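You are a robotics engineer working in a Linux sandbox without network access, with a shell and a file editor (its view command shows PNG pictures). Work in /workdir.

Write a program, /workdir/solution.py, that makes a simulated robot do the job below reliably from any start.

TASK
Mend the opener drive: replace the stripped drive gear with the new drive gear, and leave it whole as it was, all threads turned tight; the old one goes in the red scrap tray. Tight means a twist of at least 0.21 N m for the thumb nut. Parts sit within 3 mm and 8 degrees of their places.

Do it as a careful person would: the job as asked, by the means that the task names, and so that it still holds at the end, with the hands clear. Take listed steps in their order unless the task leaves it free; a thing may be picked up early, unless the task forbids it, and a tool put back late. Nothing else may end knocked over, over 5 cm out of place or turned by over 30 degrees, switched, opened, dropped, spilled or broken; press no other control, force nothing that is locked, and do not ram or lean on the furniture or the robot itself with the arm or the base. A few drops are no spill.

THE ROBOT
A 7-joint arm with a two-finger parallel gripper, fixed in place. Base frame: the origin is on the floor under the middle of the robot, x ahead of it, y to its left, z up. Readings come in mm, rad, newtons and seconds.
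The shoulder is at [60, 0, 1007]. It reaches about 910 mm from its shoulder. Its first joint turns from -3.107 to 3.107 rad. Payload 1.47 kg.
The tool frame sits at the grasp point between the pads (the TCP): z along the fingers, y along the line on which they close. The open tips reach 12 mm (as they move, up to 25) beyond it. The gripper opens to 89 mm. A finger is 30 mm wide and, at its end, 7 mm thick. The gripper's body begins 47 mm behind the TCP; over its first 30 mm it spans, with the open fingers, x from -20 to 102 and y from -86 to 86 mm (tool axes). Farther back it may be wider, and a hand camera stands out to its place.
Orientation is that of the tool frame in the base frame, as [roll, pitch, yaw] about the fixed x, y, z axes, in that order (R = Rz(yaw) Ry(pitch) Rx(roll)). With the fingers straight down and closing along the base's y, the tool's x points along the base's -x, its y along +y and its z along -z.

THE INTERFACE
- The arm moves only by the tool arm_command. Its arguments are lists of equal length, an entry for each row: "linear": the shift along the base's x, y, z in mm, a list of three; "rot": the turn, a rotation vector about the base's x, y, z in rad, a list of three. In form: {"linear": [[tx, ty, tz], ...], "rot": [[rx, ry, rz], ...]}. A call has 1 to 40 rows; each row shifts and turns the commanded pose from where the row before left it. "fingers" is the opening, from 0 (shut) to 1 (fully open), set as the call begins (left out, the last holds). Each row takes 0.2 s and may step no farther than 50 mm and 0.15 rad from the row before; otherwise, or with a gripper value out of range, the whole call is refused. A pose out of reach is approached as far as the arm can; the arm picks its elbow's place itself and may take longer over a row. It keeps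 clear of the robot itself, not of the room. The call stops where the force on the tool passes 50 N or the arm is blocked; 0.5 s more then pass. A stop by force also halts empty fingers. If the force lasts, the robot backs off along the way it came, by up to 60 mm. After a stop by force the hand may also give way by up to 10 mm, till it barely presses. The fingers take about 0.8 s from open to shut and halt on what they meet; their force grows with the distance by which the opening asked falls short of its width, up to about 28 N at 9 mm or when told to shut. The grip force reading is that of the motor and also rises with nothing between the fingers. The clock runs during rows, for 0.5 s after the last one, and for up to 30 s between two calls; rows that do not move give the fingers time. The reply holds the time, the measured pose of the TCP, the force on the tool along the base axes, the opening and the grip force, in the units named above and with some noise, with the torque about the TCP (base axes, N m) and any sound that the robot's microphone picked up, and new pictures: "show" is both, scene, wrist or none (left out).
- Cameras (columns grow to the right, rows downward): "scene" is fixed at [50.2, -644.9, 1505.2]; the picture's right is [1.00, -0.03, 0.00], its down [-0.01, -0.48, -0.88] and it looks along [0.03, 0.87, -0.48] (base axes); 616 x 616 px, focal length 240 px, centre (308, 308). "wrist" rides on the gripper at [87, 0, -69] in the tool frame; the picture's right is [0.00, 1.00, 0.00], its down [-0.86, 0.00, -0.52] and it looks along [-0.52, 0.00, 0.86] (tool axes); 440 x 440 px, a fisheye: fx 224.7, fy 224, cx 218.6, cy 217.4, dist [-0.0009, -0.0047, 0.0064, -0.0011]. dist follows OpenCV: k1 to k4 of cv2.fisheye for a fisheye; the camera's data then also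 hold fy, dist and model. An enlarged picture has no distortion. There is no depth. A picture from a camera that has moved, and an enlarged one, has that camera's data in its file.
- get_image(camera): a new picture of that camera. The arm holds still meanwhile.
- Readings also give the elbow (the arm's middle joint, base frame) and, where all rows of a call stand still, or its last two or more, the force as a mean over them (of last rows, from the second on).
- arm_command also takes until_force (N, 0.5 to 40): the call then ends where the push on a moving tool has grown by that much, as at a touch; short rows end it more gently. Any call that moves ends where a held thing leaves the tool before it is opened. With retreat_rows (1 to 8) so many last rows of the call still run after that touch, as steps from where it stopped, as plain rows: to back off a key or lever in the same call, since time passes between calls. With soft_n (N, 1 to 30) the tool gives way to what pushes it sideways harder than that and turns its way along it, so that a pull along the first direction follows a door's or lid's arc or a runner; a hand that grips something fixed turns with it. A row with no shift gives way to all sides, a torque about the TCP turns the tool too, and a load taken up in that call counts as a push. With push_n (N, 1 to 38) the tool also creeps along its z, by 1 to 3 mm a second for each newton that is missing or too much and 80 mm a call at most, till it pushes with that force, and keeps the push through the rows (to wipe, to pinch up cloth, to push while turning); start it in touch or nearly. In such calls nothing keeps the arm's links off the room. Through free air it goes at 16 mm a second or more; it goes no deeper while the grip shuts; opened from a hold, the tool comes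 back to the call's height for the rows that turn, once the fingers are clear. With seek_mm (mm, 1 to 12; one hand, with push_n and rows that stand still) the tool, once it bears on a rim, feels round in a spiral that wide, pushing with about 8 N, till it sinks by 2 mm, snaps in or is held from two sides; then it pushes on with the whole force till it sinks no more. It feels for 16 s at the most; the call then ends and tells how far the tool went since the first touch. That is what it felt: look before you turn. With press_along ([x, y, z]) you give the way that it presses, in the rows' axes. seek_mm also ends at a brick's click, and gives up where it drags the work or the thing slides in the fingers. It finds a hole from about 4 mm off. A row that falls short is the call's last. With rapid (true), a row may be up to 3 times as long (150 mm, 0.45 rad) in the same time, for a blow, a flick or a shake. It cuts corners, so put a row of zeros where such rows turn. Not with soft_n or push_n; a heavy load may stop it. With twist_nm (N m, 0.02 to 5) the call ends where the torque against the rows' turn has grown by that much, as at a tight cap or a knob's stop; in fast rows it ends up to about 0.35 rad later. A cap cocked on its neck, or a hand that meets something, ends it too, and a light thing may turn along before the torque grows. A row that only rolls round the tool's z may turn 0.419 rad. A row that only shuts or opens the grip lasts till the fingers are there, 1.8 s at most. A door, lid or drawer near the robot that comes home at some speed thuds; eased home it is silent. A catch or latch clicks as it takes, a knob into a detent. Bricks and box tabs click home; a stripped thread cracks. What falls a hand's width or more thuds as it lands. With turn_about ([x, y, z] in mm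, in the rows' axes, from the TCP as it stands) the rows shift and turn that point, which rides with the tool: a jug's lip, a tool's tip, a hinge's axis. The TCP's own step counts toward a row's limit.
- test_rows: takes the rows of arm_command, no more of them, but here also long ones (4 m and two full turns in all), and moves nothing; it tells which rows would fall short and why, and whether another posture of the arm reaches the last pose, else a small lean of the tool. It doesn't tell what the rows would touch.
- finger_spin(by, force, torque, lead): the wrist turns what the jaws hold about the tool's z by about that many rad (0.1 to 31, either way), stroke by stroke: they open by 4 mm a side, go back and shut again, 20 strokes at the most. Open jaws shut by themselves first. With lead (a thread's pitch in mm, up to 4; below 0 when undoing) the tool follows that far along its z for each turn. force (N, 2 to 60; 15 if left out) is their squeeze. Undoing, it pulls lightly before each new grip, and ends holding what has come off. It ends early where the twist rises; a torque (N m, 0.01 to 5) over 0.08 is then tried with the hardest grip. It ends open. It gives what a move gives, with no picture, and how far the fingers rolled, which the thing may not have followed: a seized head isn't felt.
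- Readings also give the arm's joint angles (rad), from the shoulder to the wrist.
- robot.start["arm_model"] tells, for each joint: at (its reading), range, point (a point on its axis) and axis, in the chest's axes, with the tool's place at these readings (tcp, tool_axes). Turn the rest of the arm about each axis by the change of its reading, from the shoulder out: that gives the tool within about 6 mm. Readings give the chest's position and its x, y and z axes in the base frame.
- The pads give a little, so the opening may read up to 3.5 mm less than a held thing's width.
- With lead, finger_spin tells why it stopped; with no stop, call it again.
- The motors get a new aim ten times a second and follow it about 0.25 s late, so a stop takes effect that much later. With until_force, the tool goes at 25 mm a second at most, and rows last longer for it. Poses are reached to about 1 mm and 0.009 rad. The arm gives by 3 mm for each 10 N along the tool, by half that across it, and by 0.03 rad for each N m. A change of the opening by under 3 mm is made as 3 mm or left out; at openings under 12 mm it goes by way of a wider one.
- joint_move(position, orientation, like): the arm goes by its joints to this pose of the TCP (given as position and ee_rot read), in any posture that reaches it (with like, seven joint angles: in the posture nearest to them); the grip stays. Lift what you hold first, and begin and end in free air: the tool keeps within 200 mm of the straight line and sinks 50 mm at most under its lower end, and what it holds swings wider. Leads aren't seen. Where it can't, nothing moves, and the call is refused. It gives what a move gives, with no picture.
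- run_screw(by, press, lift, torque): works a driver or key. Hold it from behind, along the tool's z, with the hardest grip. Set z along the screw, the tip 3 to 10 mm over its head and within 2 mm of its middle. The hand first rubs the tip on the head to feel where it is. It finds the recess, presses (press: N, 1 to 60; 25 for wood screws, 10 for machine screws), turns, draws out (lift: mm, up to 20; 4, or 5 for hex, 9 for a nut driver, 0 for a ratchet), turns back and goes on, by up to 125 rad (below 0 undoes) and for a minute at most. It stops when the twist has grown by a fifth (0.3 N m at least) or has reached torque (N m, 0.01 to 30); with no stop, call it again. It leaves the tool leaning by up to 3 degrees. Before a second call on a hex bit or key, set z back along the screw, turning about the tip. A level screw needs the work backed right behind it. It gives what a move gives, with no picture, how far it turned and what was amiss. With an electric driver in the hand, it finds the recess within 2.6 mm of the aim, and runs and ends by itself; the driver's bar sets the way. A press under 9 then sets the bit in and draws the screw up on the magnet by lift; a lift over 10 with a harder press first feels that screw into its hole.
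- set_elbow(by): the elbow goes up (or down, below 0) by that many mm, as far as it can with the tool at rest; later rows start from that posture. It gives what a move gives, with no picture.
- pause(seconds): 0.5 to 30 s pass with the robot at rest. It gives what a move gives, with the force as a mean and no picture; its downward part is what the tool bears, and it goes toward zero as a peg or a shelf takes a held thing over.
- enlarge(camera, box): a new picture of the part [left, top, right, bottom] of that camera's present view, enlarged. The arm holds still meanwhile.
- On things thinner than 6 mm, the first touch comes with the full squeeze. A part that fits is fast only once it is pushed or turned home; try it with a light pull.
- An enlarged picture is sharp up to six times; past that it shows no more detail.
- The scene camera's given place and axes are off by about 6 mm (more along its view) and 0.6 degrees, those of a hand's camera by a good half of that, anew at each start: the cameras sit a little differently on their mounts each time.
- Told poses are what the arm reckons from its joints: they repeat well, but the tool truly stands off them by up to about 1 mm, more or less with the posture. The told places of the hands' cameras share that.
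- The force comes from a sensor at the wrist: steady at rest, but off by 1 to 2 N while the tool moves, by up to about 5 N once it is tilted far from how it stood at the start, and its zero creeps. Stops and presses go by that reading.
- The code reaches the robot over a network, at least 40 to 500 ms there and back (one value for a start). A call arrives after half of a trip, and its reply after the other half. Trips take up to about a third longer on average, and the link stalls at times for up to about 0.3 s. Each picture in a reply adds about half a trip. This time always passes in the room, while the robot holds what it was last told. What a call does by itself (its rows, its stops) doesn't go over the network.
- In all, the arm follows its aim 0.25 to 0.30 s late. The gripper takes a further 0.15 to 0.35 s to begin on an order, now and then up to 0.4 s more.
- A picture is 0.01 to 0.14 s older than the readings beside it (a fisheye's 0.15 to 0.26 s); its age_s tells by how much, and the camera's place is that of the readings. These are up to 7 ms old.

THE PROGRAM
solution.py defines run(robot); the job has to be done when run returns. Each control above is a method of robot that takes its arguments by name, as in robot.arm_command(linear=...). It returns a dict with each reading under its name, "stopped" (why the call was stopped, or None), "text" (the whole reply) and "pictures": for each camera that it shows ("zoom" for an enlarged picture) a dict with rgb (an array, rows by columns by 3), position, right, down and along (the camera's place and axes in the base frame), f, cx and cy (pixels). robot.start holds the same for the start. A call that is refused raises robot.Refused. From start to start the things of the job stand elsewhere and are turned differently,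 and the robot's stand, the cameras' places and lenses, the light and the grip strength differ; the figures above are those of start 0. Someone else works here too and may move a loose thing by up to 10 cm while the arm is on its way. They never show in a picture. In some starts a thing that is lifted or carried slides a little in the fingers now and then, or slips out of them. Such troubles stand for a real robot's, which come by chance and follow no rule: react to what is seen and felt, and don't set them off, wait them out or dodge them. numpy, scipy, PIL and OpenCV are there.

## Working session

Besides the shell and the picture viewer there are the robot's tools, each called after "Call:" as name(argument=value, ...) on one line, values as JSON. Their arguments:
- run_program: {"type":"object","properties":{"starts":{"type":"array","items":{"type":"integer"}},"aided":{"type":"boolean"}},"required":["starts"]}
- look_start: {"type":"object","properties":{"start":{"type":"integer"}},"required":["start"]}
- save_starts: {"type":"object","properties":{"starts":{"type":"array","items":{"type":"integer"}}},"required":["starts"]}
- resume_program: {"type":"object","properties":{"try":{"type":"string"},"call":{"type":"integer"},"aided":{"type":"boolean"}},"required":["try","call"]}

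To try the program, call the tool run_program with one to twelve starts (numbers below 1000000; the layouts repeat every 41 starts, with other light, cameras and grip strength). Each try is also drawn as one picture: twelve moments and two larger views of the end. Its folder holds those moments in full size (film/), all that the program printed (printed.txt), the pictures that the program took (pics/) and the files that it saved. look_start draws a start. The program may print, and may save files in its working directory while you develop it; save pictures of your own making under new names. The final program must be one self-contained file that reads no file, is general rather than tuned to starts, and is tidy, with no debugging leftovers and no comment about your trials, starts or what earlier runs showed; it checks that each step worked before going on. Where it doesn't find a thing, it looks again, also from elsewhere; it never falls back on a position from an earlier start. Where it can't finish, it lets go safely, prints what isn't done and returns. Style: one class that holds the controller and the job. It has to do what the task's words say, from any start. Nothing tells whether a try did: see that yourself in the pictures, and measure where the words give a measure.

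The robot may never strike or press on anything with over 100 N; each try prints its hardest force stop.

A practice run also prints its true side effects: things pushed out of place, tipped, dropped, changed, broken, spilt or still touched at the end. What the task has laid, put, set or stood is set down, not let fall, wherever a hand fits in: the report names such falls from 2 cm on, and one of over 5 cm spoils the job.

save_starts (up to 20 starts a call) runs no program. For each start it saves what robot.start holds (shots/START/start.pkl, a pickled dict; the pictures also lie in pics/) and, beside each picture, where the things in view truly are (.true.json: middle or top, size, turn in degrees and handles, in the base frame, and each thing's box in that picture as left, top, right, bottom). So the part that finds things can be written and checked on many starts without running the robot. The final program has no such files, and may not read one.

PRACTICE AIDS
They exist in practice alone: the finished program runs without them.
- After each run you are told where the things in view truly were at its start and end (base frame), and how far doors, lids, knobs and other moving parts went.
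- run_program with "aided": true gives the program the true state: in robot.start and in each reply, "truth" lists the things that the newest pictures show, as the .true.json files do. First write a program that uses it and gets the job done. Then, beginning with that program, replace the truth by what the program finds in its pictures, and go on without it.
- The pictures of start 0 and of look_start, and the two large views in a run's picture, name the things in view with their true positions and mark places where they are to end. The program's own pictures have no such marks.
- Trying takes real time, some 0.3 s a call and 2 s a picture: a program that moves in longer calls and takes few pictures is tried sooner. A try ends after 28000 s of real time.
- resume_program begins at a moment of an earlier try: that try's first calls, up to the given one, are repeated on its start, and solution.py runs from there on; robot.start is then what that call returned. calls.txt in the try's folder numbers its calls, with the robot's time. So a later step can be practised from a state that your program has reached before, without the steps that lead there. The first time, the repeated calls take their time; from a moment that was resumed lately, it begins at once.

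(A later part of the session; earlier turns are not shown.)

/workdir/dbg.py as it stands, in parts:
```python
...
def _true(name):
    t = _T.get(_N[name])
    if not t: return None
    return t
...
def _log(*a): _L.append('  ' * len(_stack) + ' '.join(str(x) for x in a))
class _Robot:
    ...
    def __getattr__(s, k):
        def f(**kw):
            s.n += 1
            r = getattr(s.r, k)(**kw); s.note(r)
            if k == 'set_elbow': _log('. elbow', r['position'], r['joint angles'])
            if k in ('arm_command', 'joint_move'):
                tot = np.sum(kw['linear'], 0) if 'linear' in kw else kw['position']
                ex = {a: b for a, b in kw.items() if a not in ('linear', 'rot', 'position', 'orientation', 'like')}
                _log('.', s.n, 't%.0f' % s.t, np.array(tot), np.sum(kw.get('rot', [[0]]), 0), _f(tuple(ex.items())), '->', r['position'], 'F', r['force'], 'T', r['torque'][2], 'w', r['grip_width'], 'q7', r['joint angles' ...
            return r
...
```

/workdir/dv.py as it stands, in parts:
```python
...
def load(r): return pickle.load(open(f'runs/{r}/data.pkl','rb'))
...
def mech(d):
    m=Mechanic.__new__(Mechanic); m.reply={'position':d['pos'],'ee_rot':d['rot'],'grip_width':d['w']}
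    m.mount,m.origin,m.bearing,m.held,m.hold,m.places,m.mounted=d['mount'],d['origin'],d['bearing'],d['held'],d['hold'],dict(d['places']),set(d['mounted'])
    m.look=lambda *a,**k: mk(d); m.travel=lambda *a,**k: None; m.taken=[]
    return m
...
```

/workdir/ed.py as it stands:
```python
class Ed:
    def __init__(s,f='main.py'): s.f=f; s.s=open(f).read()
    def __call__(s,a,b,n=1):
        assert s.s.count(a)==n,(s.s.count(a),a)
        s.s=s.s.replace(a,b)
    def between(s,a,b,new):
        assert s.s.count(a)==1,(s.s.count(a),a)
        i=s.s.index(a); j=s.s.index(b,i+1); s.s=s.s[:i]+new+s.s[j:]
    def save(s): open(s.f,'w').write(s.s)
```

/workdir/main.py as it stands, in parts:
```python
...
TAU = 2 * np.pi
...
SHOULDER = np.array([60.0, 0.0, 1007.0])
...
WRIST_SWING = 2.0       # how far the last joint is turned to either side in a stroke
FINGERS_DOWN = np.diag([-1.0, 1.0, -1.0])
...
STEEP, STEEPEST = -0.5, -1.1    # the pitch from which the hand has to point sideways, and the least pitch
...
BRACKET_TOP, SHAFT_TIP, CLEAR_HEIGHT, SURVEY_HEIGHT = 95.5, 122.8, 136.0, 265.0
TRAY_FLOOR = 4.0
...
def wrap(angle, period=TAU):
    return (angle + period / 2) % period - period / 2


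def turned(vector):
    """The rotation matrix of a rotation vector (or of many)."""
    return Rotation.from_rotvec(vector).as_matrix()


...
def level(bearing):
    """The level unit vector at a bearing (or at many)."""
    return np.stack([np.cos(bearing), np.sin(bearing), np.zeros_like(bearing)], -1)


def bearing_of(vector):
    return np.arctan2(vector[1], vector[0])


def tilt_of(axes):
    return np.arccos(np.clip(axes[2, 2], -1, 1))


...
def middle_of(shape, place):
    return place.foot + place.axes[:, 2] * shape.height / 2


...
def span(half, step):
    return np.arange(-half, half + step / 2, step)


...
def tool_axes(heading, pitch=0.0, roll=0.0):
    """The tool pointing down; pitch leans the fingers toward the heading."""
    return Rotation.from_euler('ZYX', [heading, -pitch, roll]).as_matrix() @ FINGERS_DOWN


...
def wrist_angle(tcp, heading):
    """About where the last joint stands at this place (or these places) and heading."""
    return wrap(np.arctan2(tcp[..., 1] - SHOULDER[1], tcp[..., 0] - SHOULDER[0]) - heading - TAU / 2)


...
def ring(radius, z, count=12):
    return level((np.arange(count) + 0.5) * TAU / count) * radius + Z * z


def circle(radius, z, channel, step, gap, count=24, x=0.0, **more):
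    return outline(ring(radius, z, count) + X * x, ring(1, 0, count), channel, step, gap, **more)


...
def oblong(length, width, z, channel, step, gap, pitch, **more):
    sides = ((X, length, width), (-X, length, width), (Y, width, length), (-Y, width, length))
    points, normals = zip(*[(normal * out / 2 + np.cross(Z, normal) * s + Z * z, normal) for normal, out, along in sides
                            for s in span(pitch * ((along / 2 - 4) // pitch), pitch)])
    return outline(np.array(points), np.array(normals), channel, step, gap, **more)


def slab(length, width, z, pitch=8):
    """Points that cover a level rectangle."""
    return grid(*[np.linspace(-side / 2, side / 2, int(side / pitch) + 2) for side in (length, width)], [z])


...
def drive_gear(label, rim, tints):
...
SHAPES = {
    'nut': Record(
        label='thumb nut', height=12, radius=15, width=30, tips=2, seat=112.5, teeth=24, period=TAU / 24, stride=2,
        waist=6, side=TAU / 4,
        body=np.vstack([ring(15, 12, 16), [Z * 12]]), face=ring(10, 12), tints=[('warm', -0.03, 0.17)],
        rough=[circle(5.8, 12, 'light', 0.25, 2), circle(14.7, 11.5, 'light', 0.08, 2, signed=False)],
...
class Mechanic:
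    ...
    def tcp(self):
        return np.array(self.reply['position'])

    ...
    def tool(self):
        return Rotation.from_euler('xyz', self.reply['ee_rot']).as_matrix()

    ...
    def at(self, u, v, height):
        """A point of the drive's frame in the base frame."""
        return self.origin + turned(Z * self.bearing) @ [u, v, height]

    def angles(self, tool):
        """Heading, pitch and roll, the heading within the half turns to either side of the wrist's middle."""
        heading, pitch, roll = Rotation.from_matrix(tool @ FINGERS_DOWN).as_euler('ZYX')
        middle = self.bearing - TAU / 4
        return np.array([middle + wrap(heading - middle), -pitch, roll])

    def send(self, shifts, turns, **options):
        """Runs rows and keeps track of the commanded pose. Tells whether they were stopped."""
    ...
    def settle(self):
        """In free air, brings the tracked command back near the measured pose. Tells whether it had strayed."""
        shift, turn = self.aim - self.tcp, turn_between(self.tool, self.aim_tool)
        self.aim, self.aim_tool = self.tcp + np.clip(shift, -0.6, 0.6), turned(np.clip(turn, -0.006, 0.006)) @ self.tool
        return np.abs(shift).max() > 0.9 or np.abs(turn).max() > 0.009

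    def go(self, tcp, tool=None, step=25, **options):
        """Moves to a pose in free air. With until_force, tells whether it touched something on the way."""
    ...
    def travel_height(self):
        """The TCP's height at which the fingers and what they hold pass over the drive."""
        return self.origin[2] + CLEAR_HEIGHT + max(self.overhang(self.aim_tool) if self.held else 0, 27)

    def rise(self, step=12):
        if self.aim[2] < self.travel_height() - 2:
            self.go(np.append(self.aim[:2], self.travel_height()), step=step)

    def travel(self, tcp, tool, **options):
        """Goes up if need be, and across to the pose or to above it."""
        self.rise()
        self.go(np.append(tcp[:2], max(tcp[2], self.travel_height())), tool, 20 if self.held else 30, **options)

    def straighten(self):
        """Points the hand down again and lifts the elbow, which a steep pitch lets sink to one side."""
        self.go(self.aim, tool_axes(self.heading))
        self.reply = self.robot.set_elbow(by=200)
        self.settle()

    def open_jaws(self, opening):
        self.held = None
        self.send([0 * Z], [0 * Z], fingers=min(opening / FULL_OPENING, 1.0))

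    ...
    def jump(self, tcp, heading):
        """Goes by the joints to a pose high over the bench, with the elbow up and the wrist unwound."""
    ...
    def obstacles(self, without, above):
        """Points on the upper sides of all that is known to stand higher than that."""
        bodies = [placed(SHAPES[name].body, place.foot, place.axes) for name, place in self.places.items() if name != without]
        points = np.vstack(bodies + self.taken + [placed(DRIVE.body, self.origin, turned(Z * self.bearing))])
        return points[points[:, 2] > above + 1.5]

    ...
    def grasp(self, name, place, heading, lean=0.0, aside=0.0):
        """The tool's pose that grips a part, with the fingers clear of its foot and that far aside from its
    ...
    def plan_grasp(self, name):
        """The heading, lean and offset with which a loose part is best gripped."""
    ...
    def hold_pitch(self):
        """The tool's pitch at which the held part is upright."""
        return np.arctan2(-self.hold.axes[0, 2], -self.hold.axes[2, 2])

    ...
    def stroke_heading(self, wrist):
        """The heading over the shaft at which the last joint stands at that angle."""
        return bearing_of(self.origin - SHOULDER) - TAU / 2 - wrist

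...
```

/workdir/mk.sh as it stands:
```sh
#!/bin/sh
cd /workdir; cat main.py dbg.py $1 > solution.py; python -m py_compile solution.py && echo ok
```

```bash
cd /workdir && cat > e5.py <<'EOF'
from ed import Ed
rep = Ed()
rep.between("    def angles(self, tool):", "    def send(self", "")
rep("""def hand_clearance(""", '''def heading_for(tcp, wrist):
    """The heading at which, at this place, the last joint stands at about that angle."""
    return bearing_of(tcp - SHOULDER) - TAU / 2 - wrist


def angles_of(tcp, tool):
    """Heading, pitch and roll, the heading counted as the wrist has to turn to get there."""
    heading, pitch, roll = Rotation.from_matrix(tool @ FINGERS_DOWN).as_euler('ZYX')
    return np.array([heading_for(tcp, wrist_angle(tcp, heading)), -pitch, roll])


def hand_clearance(''')
rep("return self.angles(self.tool)[0]", "return angles_of(self.tcp, self.tool)[0]")
rep("np.append(self.aim, self.angles(self.aim_tool)), np.append(tcp, self.angles(tool))", "np.append(self.aim, angles_of(self.aim, self.aim_tool)), np.append(tcp, angles_of(tcp, tool))")
rep("""        over_drive = wrist_angle(self.origin, heading)
        swing = np.abs(over_drive + wrap(wrist_angle(tcps, heading) - over_drive))
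""", """        swing = np.abs(wrist_angle(tcps, heading))
""")
rep("(np.maximum(swing, abs(over_drive)) < 2.95)", "(swing < 2.85)")
rep("if self.angles(tool)[1] < STEEP:", "if angles_of(tcps[0], tool)[1] < STEEP:")
rep("self.angles(self.aim_tool)[0]), step=6)", "angles_of(self.aim, self.aim_tool)[0]), step=6)")
rep.between("    def stroke_heading(", "    # ------------------------------------------------------------ handling", "")
rep("self.stroke_heading(-WRIST_SWING)", "heading_for(self.origin, -WRIST_SWING)")
rep("self.stroke_heading(WRIST_SWING)", "heading_for(self.origin, WRIST_SWING)")
rep("""            self.bearing = bearing - TAU / 4
            self.jump(SHOULDER + level(bearing) * 450 + Z * 120, self.bearing)
""", """            self.jump(SHOULDER + level(bearing) * 450 + Z * 120, bearing - TAU / 4)
""")
rep.between("    def travel(self", "    def open_jaws(", '''    def travel(self, tcp, tool, **options):
        """Goes up if need be, and across to the pose or to above it. Lifts the elbow if that has sunk to one side."""
        self.rise()
        self.go(np.append(tcp[:2], max(tcp[2], self.travel_height())), tool, 20 if self.held else 30, **options)
        if abs(self.reply['joint angles'][2]) > 0.3 and abs(self.wrist) < 2 and tool[2, 2] < -0.99:
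            self.reply = self.robot.set_elbow(by=200)
            self.settle()

''')
rep("self.straighten()", "self.travel(self.aim, tool_axes(self.heading))")
rep("(0, -7, 7)):", "span(10, 5)):")
rep("+ abs(aside) + 8 * misses", "+ 0.5 * abs(aside) + 8 * misses")
rep("if up @ last.axes[:, 2] > 0.9 and", "if up @ last.axes[:, 2] > 0.97 and")
rep("""body=np.vstack([slab(160, 120, 18, 10), slab(126, 92, 40, 12), ring(6, SHAFT_TIP, 6)]""",
    """body=np.vstack([rim(160, 120, 18), slab(160, 120, 18, 16), slab(126, 92, 40, 10), ring(6, SHAFT_TIP, 6)]""")
rep("""def lying(shape""", '''def rim(length, width, z):
    """Points that follow a level rectangle's edges closely."""
    points = slab(length, width, z, 4)
    return points[np.abs(points[:, :2] / [length, width]).max(1) > 0.499]


def lying(shape''')
rep("""body=np.vstack([oblong(side, side, 30, None, 0, 0, 6).points for side in (130, 122)] + [slab(110, 110, TRAY_FLOOR, 14)]),""",
    """body=np.vstack([rim(130, 130, 30), rim(122, 122, 30), slab(110, 110, TRAY_FLOOR, 14)]),""")
rep("def drive_gear(label, rim, tints):", "def drive_gear(label, edge, tints):")
rep("circle(6.75, 36, 'light', 0.3, 1.5), rim],", "circle(6.75, 36, 'light', 0.3, 1.5), edge],")
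rep.save()
EOF
python e5.py; grep -n "self.angles\|straighten\|stroke_heading" main.py; sed -i "s/'q7', r\['joint angles'\]\[6\],/'q7', r['joint angles'][6], 'q3', r['joint angles'][2],/" dbg.py
cat > w6.py <<'EOF'
from dv import *
D=load('026_start56'); d=[x for x in D if 'inspect' in x['tag']][-1]; m=mech(d); m.misses=[]
for u,v in ((50,-77.5),(13,-76),(-40,-76),(96,0),(-97,0),(-97,-50),(0,-90),(70,-76),(0,76),(60,85)):
    for name in ('nut',):
        m.places[name]=Record(foot=m.at(u,v,0),axes=np.eye(3)); t=time.time(); g=m.plan_grasp(name); tcp,tool=m.grasp(name,m.places[name],*g)
        print(u,v,'heading %.2f lean %.2f aside %.0f'%(wrap(g[0]-m.bearing),g[1],g[2]),'wrist %.2f'%wrist_angle(tcp,g[0]),'room %.1f'%hand_clearance(tcp[None],tool,42,m.obstacles(name,m.origin[2]))[0],'%.2fs'%(time.time()-t))
EOF
python w6.py
```

```text
50 -77.5 heading 1.77 lean 0.00 aside 0 wrist 2.77 room -2.9 0.28s
13 -76 heading 1.77 lean 0.00 aside -10 wrist 2.84 room 3.7 0.27s
-40 -76 heading -1.77 lean -0.35 aside 10 wrist 0.20 room 5.8 0.28s
96 0 heading -3.14 lean 0.00 aside -10 wrist 1.33 room 8.0 0.27s
-97 0 heading 0.00 lean 0.00 aside -10 wrist -1.46 room 9.0 0.27s
-97 -50 heading 0.00 lean 0.00 aside -10 wrist -1.45 room 9.0 0.28s
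0 -90 heading 1.96 lean 0.00 aside -10 wrist 2.66 room 10.0 0.27s
70 -76 heading 1.96 lean 0.00 aside 5 wrist 2.54 room -1.9 0.28s
0 76 heading -1.57 lean 0.00 aside -10 wrist -0.06 room 10.0 0.28s
60 85 heading -1.57 lean 0.00 aside 0 wrist -0.15 room 9.0 0.28s
```

```bash
cd /workdir && cat > h_drop.py <<'EOF'


def HOOK(m):
    rng = np.random.default_rng(int(m.robot.start['pictures']['wrist']['rgb'].astype(int).sum()))
    glide, state = m.glide, dict(drops=0, seen=set())
    def dropping(tcp, tool, step, **options):
        way = tcp - m.aim
        key = (m.held, 'old' in m.mounted)
        if m.held and np.linalg.norm(way[:2]) > 60 and key not in state['seen'] and abs(m.hold_pitch()) < 0.3:
            state['seen'].add(key)
            if rng.random() < 0.4:
                f = rng.uniform(0, 0.8)
                a, b = angles_of(m.aim, m.aim_tool), angles_of(tcp, tool)
                glide(m.aim + way * f, tool_axes(*(a + (b - a) * f)), step)
                _log('HOOK drop', m.held, (m.tcp - m.origin) @ turned(Z * m.bearing))
                glide(tcp, tool, step, fingers=(m.hold.width + 8) / 89)
                raise InterruptedError
        return glide(tcp, tool, step, **options)
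    m.glide = dropping
    rec = m.recover
    def recover(name):
        try: rec(name)
        finally:
            t, p = _true(name), m.places.get(name)
            _log('HOOK landed', name, 'est', (middle_of(SHAPES[name], p) - m.origin) @ turned(Z * m.bearing), 'tilt %.0f' % np.degrees(tilt_of(p.axes)), 'true', t and (t['centre'] - m.origin) @ turned(Z * m.bearing), t and t['tilt'])
    m.recover = recover
EOF
./mk.sh h_drop.py
cat > sd.sh <<'EOF'
#!/bin/bash
for d in runs/$1*; do echo "== $d $(cat $d/printed.txt | tr '\n' ' ' | cut -c1-200)"; grep -E "HOOK|RAISED Runt|< (pick|put_on|set_down) False|passed its" $d/log.txt | sed -e 's/^ *//' -e 's/cpu.*//' -e 's/  */ /g' | cut -c1-150 | uniq -c | tr '\n' ' ' | sed 's/  */ /g; s/1 HOOK drop/\n DROP/g; s/1 HOOK put/\n PUT/g; s/1 HOOK lay/\n LAY/g; s/1 HOOK//g'; echo; done
EOF
chmod +x sd.sh
```

```text
ok
```

Call:
run_program(starts=[14,15,16,18,19,22,24,25], aided=true)

```text
start 14: the program ran to its end; ended at 675 s after 465 calls; force stops 0; side effects: og gear worn was dropped, not set down; picture: runs/027_start14/film.png
truly, at the start (base frame, mm): new drive gear middle [565.0, 423.0, 758.0], turned -25.0 degrees; shaft bracket middle [417.0, 502.0, 830.0], turned -45.0 degrees; limit gear middle [417.0, 502.0, 844.0], turned -45.0 degrees; thumb nut middle [417.0, 502.0, 858.0], turned -45.0 degrees; stripped drive gear middle [417.0, 502.0, 804.0], turned -45.0 degrees; scrap top [292.0, 685.0, 744.0], turned -6.0 degrees
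truly, at the end (base frame, mm): new drive gear middle [565.0, 423.0, 758.0], turned -25.0 degrees; bronze bushing middle [274.0, 509.0, 747.0], turned -44.0 degrees; shaft bracket middle [404.0, 341.0, 745.0], turned -45.0 degrees; limit gear middle [329.0, 415.0, 748.0], turned -45.0 degrees; thumb nut middle [290.0, 465.0, 746.0], turned 144.0 degrees; stripped drive gear middle [288.0, 535.0, 758.0], turned -31.0 degrees; scrap top [292.0, 685.0, 744.0], turned -6.0 degrees; red scrap tray middle [292.0, 685.0, 755.0], turned -6.0 degrees; leaflet middle [645.0, 731.0, 873.0], turned -57.0 degrees
Stopped: the stripped drive gear could not be brought to its place. Not done: scrap the stripped gear, fit the new drive gear, fit the bronze bushing, fit the shaft bracket, fit the limit gear, fit the thumb nut.
END t 675.0 calls 465 views 119

start 15: the program ran to its end; ended at 309 s after 216 calls; force stops 0; side effects: og bracket on the floor; picture: runs/027_start15/film.png
truly, at the start (base frame, mm): new drive gear middle [539.0, -145.0, 758.0], turned 8.0 degrees; shaft bracket middle [650.0, -40.0, 830.0], turned -90.0 degrees; limit gear middle [650.0, -40.0, 844.0], turned -90.0 degrees; thumb nut middle [650.0, -40.0, 858.0], turned -90.0 degrees; stripped drive gear middle [650.0, -40.0, 804.0], turned -90.0 degrees; scrap top [627.0, 168.0, 744.0], turned -98.0 degrees
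truly, at the end (base frame, mm): new drive gear middle [539.0, -145.0, 758.0], turned 8.0 degrees; bronze bushing middle [650.0, -40.0, 829.0], turned -90.0 degrees; limit gear middle [589.0, -222.0, 748.0], turned -90.0 degrees; thumb nut middle [511.0, 91.0, 746.0], turned 107.0 degrees; stripped drive gear middle [650.0, -40.0, 804.0], turned -90.0 degrees; scrap top [627.0, 168.0, 744.0], turned -98.0 degrees; red scrap tray middle [627.0, 168.0, 755.0], turned -98.0 degrees; leaflet middle [870.0, 20.0, 873.0], turned -105.0 degrees
Stopped: the shaft bracket was not found. Not done: take off the shaft bracket, take off the bronze bushing, look at the scrap tray, scrap the stripped gear, fit the new drive gear, fit the bronze bushing, fit the shaft bracket, fit the limit gear, fit the thumb nut.
END t 308.6 calls 216 views 29

start 16: the program ran to its end; ended at 993 s after 615 calls; force stops 0; side effects: none; picture: runs/027_start16/film.png
truly, at the start (base frame, mm): new drive gear middle [456.0, 223.0, 758.0], turned 157.0 degrees; shaft bracket middle [382.0, 396.0, 830.0], turned -45.0 degrees; limit gear middle [382.0, 396.0, 844.0], turned -45.0 degrees; thumb nut middle [382.0, 396.0, 858.0], turned -45.0 degrees; stripped drive gear middle [382.0, 396.0, 804.0], turned -45.0 degrees; scrap top [250.0, 504.0, 744.0], turned -34.0 degrees; red scrap tray middle [250.0, 504.0, 755.0], turned -34.0 degrees
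truly, at the end (base frame, mm): new drive gear middle [382.0, 396.0, 804.0], turned -47.0 degrees; shaft bracket middle [382.0, 396.0, 830.0], turned -45.0 degrees; limit gear middle [382.0, 396.0, 844.0], turned 41.0 degrees; thumb nut middle [382.0, 396.0, 858.0], turned 43.0 degrees; stripped drive gear middle [250.0, 503.0, 762.0], turned -45.0 degrees; scrap top [250.0, 504.0, 744.0], turned -34.0 degrees; red scrap tray middle [250.0, 504.0, 755.0], turned -34.0 degrees
The drive is mended and the stripped gear is in the scrap tray.
END t 993.4 calls 615 views 97

start 18: the program ran to its end; ended at 372 s after 246 calls; force stops 0; side effects: none; picture: runs/027_start18/film.png
truly, at the start (base frame, mm): new drive gear middle [558.0, -92.0, 758.0], turned -54.0 degrees; shaft bracket middle [600.0, 60.0, 830.0], turned -90.0 degrees; limit gear middle [600.0, 60.0, 844.0], turned -90.0 degrees; thumb nut middle [600.0, 60.0, 858.0], turned -90.0 degrees; stripped drive gear middle [600.0, 60.0, 804.0], turned -90.0 degrees; scrap top [578.0, 289.0, 744.0], turned -111.0 degrees
truly, at the end (base frame, mm): new drive gear middle [558.0, -92.0, 758.0], turned -54.0 degrees; bronze bushing middle [600.0, 60.0, 829.0], turned -90.0 degrees; shaft bracket middle [600.0, 60.0, 830.0], turned -90.0 degrees; limit gear middle [207.0, 54.0, 54.0], turned -86.0 degrees; thumb nut middle [484.0, 125.0, 746.0], turned -69.0 degrees; stripped drive gear middle [600.0, 60.0, 804.0], turned -90.0 degrees; scrap top [578.0, 289.0, 744.0], turned -111.0 degrees; red scrap tray middle [578.0, 289.0, 755.0], turned -111.0 degrees
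Stopped: the limit gear was not found. Not done: take off the limit gear, take off the shaft bracket, take off the bronze bushing, look at the scrap tray, scrap the stripped gear, fit the new drive gear, fit the bronze bushing, fit the shaft bracket, fit the limit gear, fit the thumb nut.
END t 371.9 calls 246 views 76

start 19: the program ran to its end; ended at 638 s after 461 calls; force stops 0; side effects: none; picture: runs/027_start19/film.png
truly, at the start (base frame, mm): new drive gear middle [553.0, 450.0, 758.0], turned -59.0 degrees; shaft bracket middle [453.0, 537.0, 830.0], turned -45.0 degrees; limit gear middle [453.0, 537.0, 844.0], turned -45.0 degrees; thumb nut middle [453.0, 537.0, 858.0], turned -45.0 degrees; stripped drive gear middle [453.0, 537.0, 804.0], turned -45.0 degrees; scrap top [267.0, 595.0, 744.0], turned -43.0 degrees; red scrap tray middle [267.0, 595.0, 755.0], turned -43.0 degrees
truly, at the end (base frame, mm): new drive gear middle [553.0, 450.0, 758.0], turned -59.0 degrees; bronze bushing middle [453.0, 537.0, 829.0], turned -45.0 degrees; shaft bracket middle [453.0, 537.0, 830.0], turned -45.0 degrees; limit gear middle [386.0, 493.0, 755.0], turned -67.0 degrees; thumb nut middle [362.0, 489.0, 746.0], turned -141.0 degrees; stripped drive gear middle [453.0, 537.0, 804.0], turned -45.0 degrees; scrap top [267.0, 595.0, 744.0], turned -43.0 degrees; red scrap tray middle [267.0, 595.0, 755.0], turned -43.0 degrees
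Stopped: the limit gear could not be brought to its place. Not done: take off the limit gear, take off the shaft bracket, take off the bronze bushing, look at the scrap tray, scrap the stripped gear, fit the new drive gear, fit the bronze bushing, fit the shaft bracket, fit the limit gear, fit the thumb nut.
END t 638.2 calls 461 views 166

start 22: the program ran to its end; ended at 434 s after 318 calls; force stops 0; side effects: og gear is still touched; picture: runs/027_start22/film.png
truly, at the start (base frame, mm): new drive gear middle [414.0, 276.0, 758.0], turned 83.0 degrees; shaft bracket middle [382.0, 467.0, 830.0], turned -45.0 degrees; limit gear middle [382.0, 467.0, 844.0], turned -45.0 degrees; thumb nut middle [382.0, 467.0, 858.0], turned -45.0 degrees; stripped drive gear middle [382.0, 467.0, 804.0], turned -45.0 degrees; scrap top [256.0, 620.0, 744.0], turned -15.0 degrees
truly, at the end (base frame, mm): new drive gear middle [91.0, 82.0, 158.0], turned 110.0 degrees; bronze bushing middle [477.0, 325.0, 747.0], turned -45.0 degrees; shaft bracket middle [314.0, 359.0, 745.0], turned -43.0 degrees; limit gear middle [219.0, 493.0, 748.0], turned -45.0 degrees; thumb nut middle [249.0, 443.0, 746.0], turned -65.0 degrees; stripped drive gear middle [256.0, 620.0, 762.0], turned -45.0 degrees; scrap top [256.0, 620.0, 744.0], turned -15.0 degrees; red scrap tray middle [256.0, 620.0, 755.0], turned -15.0 degrees
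Stopped: the new drive gear was not found. Not done: fit the new drive gear, fit the bronze bushing, fit the shaft bracket, fit the limit gear, fit the thumb nut.
END t 433.9 calls 318 views 80

start 24: the program ran to its end; ended at 809 s after 492 calls; force stops 0; side effects: none; picture: runs/027_start24/film.png
truly, at the start (base frame, mm): new drive gear middle [636.0, -11.0, 758.0], turned 38.0 degrees; shaft bracket middle [700.0, 160.0, 830.0], turned -90.0 degrees; limit gear middle [700.0, 160.0, 844.0], turned -90.0 degrees; thumb nut middle [700.0, 160.0, 858.0], turned -90.0 degrees; stripped drive gear middle [700.0, 160.0, 804.0], turned -90.0 degrees; scrap top [696.0, 341.0, 744.0], turned -83.0 degrees
truly, at the end (base frame, mm): new drive gear middle [700.0, 161.0, 804.0], turned -90.0 degrees; shaft bracket middle [701.0, 161.0, 830.0], turned -90.0 degrees; limit gear middle [700.0, 161.0, 844.0], turned -92.0 degrees; thumb nut middle [700.0, 160.0, 858.0], turned 107.0 degrees; stripped drive gear middle [679.0, 321.0, 762.0], turned -90.0 degrees; scrap top [696.0, 341.0, 744.0], turned -83.0 degrees; red scrap tray middle [696.0, 341.0, 755.0], turned -83.0 degrees; leaflet middle [1010.0, 169.0, 873.0], turned -89.0 degrees
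The drive is mended and the stripped gear is in the scrap tray.
END t 808.5 calls 492 views 67

start 25: the program ran to its end; ended at 334 s after 262 calls; force stops 0; side effects: none; picture: runs/027_start25/film.png
truly, at the start (base frame, mm): new drive gear middle [508.0, 330.0, 758.0], turned -103.0 degrees; shaft bracket middle [453.0, 467.0, 830.0], turned -45.0 degrees; limit gear middle [453.0, 467.0, 844.0], turned -45.0 degrees; thumb nut middle [453.0, 467.0, 858.0], turned -45.0 degrees; stripped drive gear middle [453.0, 467.0, 804.0], turned -45.0 degrees; scrap top [309.0, 602.0, 744.0], turned -37.0 degrees; red scrap tray middle [309.0, 602.0, 755.0], turned -37.0 degrees; seed fence middle [42.0, 713.0, 763.0], turned -45.0 degrees
truly, at the end (base frame, mm): new drive gear middle [508.0, 330.0, 758.0], turned -103.0 degrees; shaft bracket middle [453.0, 467.0, 830.0], turned -45.0 degrees; limit gear middle [453.0, 467.0, 844.0], turned -45.0 degrees; thumb nut middle [-80.0, 209.0, 52.0], turned -17.0 degrees; stripped drive gear middle [453.0, 467.0, 804.0], turned -45.0 degrees; scrap top [309.0, 602.0, 744.0], turned -37.0 degrees; red scrap tray middle [309.0, 602.0, 755.0], turned -37.0 degrees; leaflet middle [635.0, 665.0, 873.0], turned -33.0 degrees
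Stopped: the thumb nut was not found. Not done: take off the thumb nut, take off the limit gear, take off the shaft bracket, take off the bronze bushing, look at the scrap tray, scrap the stripped gear, fit the new drive gear, fit the bronze bushing, fit the shaft bracket, fit the limit gear, fit the thumb nut.
END t 333.6 calls 262 views 76
```

```bash
cd /workdir; ./sd.sh 027
```

```text
== runs/027_start14 Stopped: the stripped drive gear could not be brought to its place. Not done: scrap the stripped gear, fit the new drive gear, fit the bronze bushing, fit the shaft bracket, fit the limit gear, fit th
 
 DROP old [-105.49 7.6 185.66]  landed old est [-114.94 -67.98 31.46] tilt 5 true [-115.31 -67.95 17.46] 180 11 < pick False 1 < bring RAISED RuntimeError('the stripped drive gear could not be brought to its place') 
== runs/027_start15 Stopped: the shaft bracket was not found. Not done: take off the shaft bracket, take off the bronze bushing, look at the scrap tray, scrap the stripped gear, fit the new drive gear, fit the bronze bus
  landed nut est [-130.64 -139.47 5.92] tilt 0 true [-130.5 -139.13 6.26] 0 
 DROP bracket [ -8.13 -52.47 163.36] 1 < locate RAISED RuntimeError('the shaft bracket was not found') 1 < recover RAISED RuntimeError('the shaft bracket was not found')  landed bracket est [ -20.78 -124.46 141.43] tilt 0 true [ -92.18 26.8 -734.74] 180 1 < bring RAISED RuntimeError('the shaft bracket was not found') 
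== runs/027_start16 The drive is mended and the stripped gear is in the scrap tray. END t 993.4 calls 615 views 97 
 
 DROP nut [-50.06 -92.93 164.8 ]  landed nut est [ -58.52 -117.32 5.85] tilt 0 true [ -58.1 -117.54 5.4 ] 0 
 DROP limit [ 0.64 -8.89 163. ]  landed limit est [ 25.75 -157.24 7.94] tilt 0 true [ 26.07 -157.78 7.4 ] 0 
 DROP bush [-51.29 -60.05 164.4 ]  landed bush est [-77.05 -87.19 6.98] tilt 0 true [-76.51 -87.86 6.4 ] 0 
 DROP bush [ -91.91 -105.55 165.7 ]  landed bush est [ -99.86 -111.35 7. ] tilt 180 true [ -96.29 -111.92 6.4 ] 180 1 < set_down False 1 < pick False 
 DROP bracket [ 54.61 -25.6 163.9 ]  landed bracket est [ 10.22 -163.95 17.65] tilt 13 true [ 14.06 -162.74 20.4 ] 166  landed bracket est [ 1.56 -162.7 16.79] tilt 12 true [ 5.57 -161.33 18.4 ] 167 
== runs/027_start18 Stopped: the limit gear was not found. Not done: take off the limit gear, take off the shaft bracket, take off the bronze bushing, look at the scrap tray, scrap the stripped gear, fit the new drive ge
 
 DROP limit [ 0.29 -21.6 163.23] 1 < locate RAISED RuntimeError('the limit gear was not found') 1 < recover RAISED RuntimeError('the limit gear was not found')  landed limit est [ 0.33 -123.75 144.5 ] tilt 0 true [ 7.75 -392.68 -686.27] 180 1 < bring RAISED RuntimeError('the limit gear was not found') 
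== runs/027_start19 Stopped: the limit gear could not be brought to its place. Not done: take off the limit gear, take off the shaft bracket, take off the bronze bushing, look at the scrap tray, scrap the stripped gear, 
 
 DROP nut [-35.74 -65.07 164.62]  landed nut est [-28.98 -98. 5.94] tilt 0 true [-30.33 -97.96 5.62] 0 
 DROP limit [ 0.74 -9.18 163.32]  landed limit est [-10.72 -78.38 23.84] tilt 30 true [-16.17 -78.18 14.62] 34 11 < pick False 1 < bring RAISED RuntimeError('the limit gear could not be brought to its place') 
== runs/027_start22 Stopped: the new drive gear was not found. Not done: fit the new drive gear, fit the bronze bushing, fit the shaft bracket, fit the limit gear, fit the thumb nut. END t 433.9 calls 318 views 80 
 
 DROP bracket [ 19.88 -87.74 163.21]  landed bracket est [ 28.35 -124.24 4.96] tilt 0 true [ 28.74 -124.15 4.81] 0 
 DROP new [ 42.2 -29.18 184.51] 1 < locate RAISED RuntimeError('the new drive gear was not found') 1 < recover RAISED RuntimeError('the new drive gear was not found')  landed new est [ 0.41 0.72 154.66] tilt 0 true [ 67.12 -477.68 -582.19] 0 1 < bring RAISED RuntimeError('the new drive gear was not found') 
== runs/027_start24 The drive is mended and the stripped gear is in the scrap tray. END t 808.5 calls 492 views 67 
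 
 DROP new [110.78 -40.21 184.76]  landed new est [136.37 -43.44 18.11] tilt 0 true [136.38 -42.88 17.56] 0 
== runs/027_start25 Stopped: the thumb nut was not found. Not done: take off the thumb nut, take off the limit gear, take off the shaft bracket, take off the bronze bushing, look at the scrap tray, scrap the stripped gea
  landed nut est [ 0.32 0.01 127.16] tilt 1 true [ -0.06 0.42 126.86] 0 
 DROP nut [-16.55 -31.04 163.36] 1 < locate RAISED RuntimeError('the thumb nut was not found') 1 < recover RAISED RuntimeError('the thumb nut was not found')  landed nut est [ -63.14 -117.25 143.53] tilt 0 true [-194.74 -558.82 -688.14] 0 1 < bring RAISED RuntimeError('the thumb nut was not found') 
```

```bash
cd /workdir; ls; wc -l main.py; cat mk.sh; cat sd.sh; cat sk.sh
```

```text
__pycache__
a.png
aided.py
an.py
b.png
common.py
dbg.py
dv.py
e1.py
e2.py
e3.py
e4.py
e5.py
ed.py
h_drop.py
h_flip.py
h_place.py
ik.py
m.py
main.py
main_v1.py
main_v2.py
main_v3.py
main_v4.py
main_v5.py
mech.py
mk.sh
mounts.pkl
ortho.py
pics
runs
sd.sh
shots
show.py
sk.sh
solution.py
start0
t1.py
t10.py
t11.py
t2.py
t3.py
t4.py
t5.py
t6.py
t7.py
t8.py
t9.py
tab.py
u1.py
u2.py
u3.py
u4.py
u5.py
v1.py
vis.py
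w1.py
w2.py
w3.py
w4.py
w5.py
w6.py
1353 main.py
#!/bin/sh
cd /workdir; cat main.py dbg.py $1 > solution.py; python -m py_compile solution.py && echo ok
#!/bin/bash
for d in runs/$1*; do echo "== $d $(cat $d/printed.txt | tr '\n' ' ' | cut -c1-200)"; grep -E "HOOK|RAISED Runt|< (pick|put_on|set_down) False|passed its" $d/log.txt | sed -e 's/^ *//' -e 's/cpu.*//' -e 's/  */ /g' | cut -c1-150 | uniq -c | tr '\n' ' ' | sed 's/  */ /g; s/1 HOOK drop/\n DROP/g; s/1 HOOK put/\n PUT/g; s/1 HOOK lay/\n LAY/g; s/1 HOOK//g'; echo; done
#!/bin/sh
# skeleton of a run's log
grep -E "HOOK|RAISED|< (inspect|measure_hold|pick|set_down|put_on|sight_lying|plan_grasp|plan_rest|slide_on|recover)|> bring|stopped in row.*(passed|left)" $(ls runs/$1/log.txt runs/$1/printed.txt 2>/dev/null | head -1) | sed -e 's/^ *//' -e 's/cpu.*//' | cut -c1-${2:-190} | uniq
```

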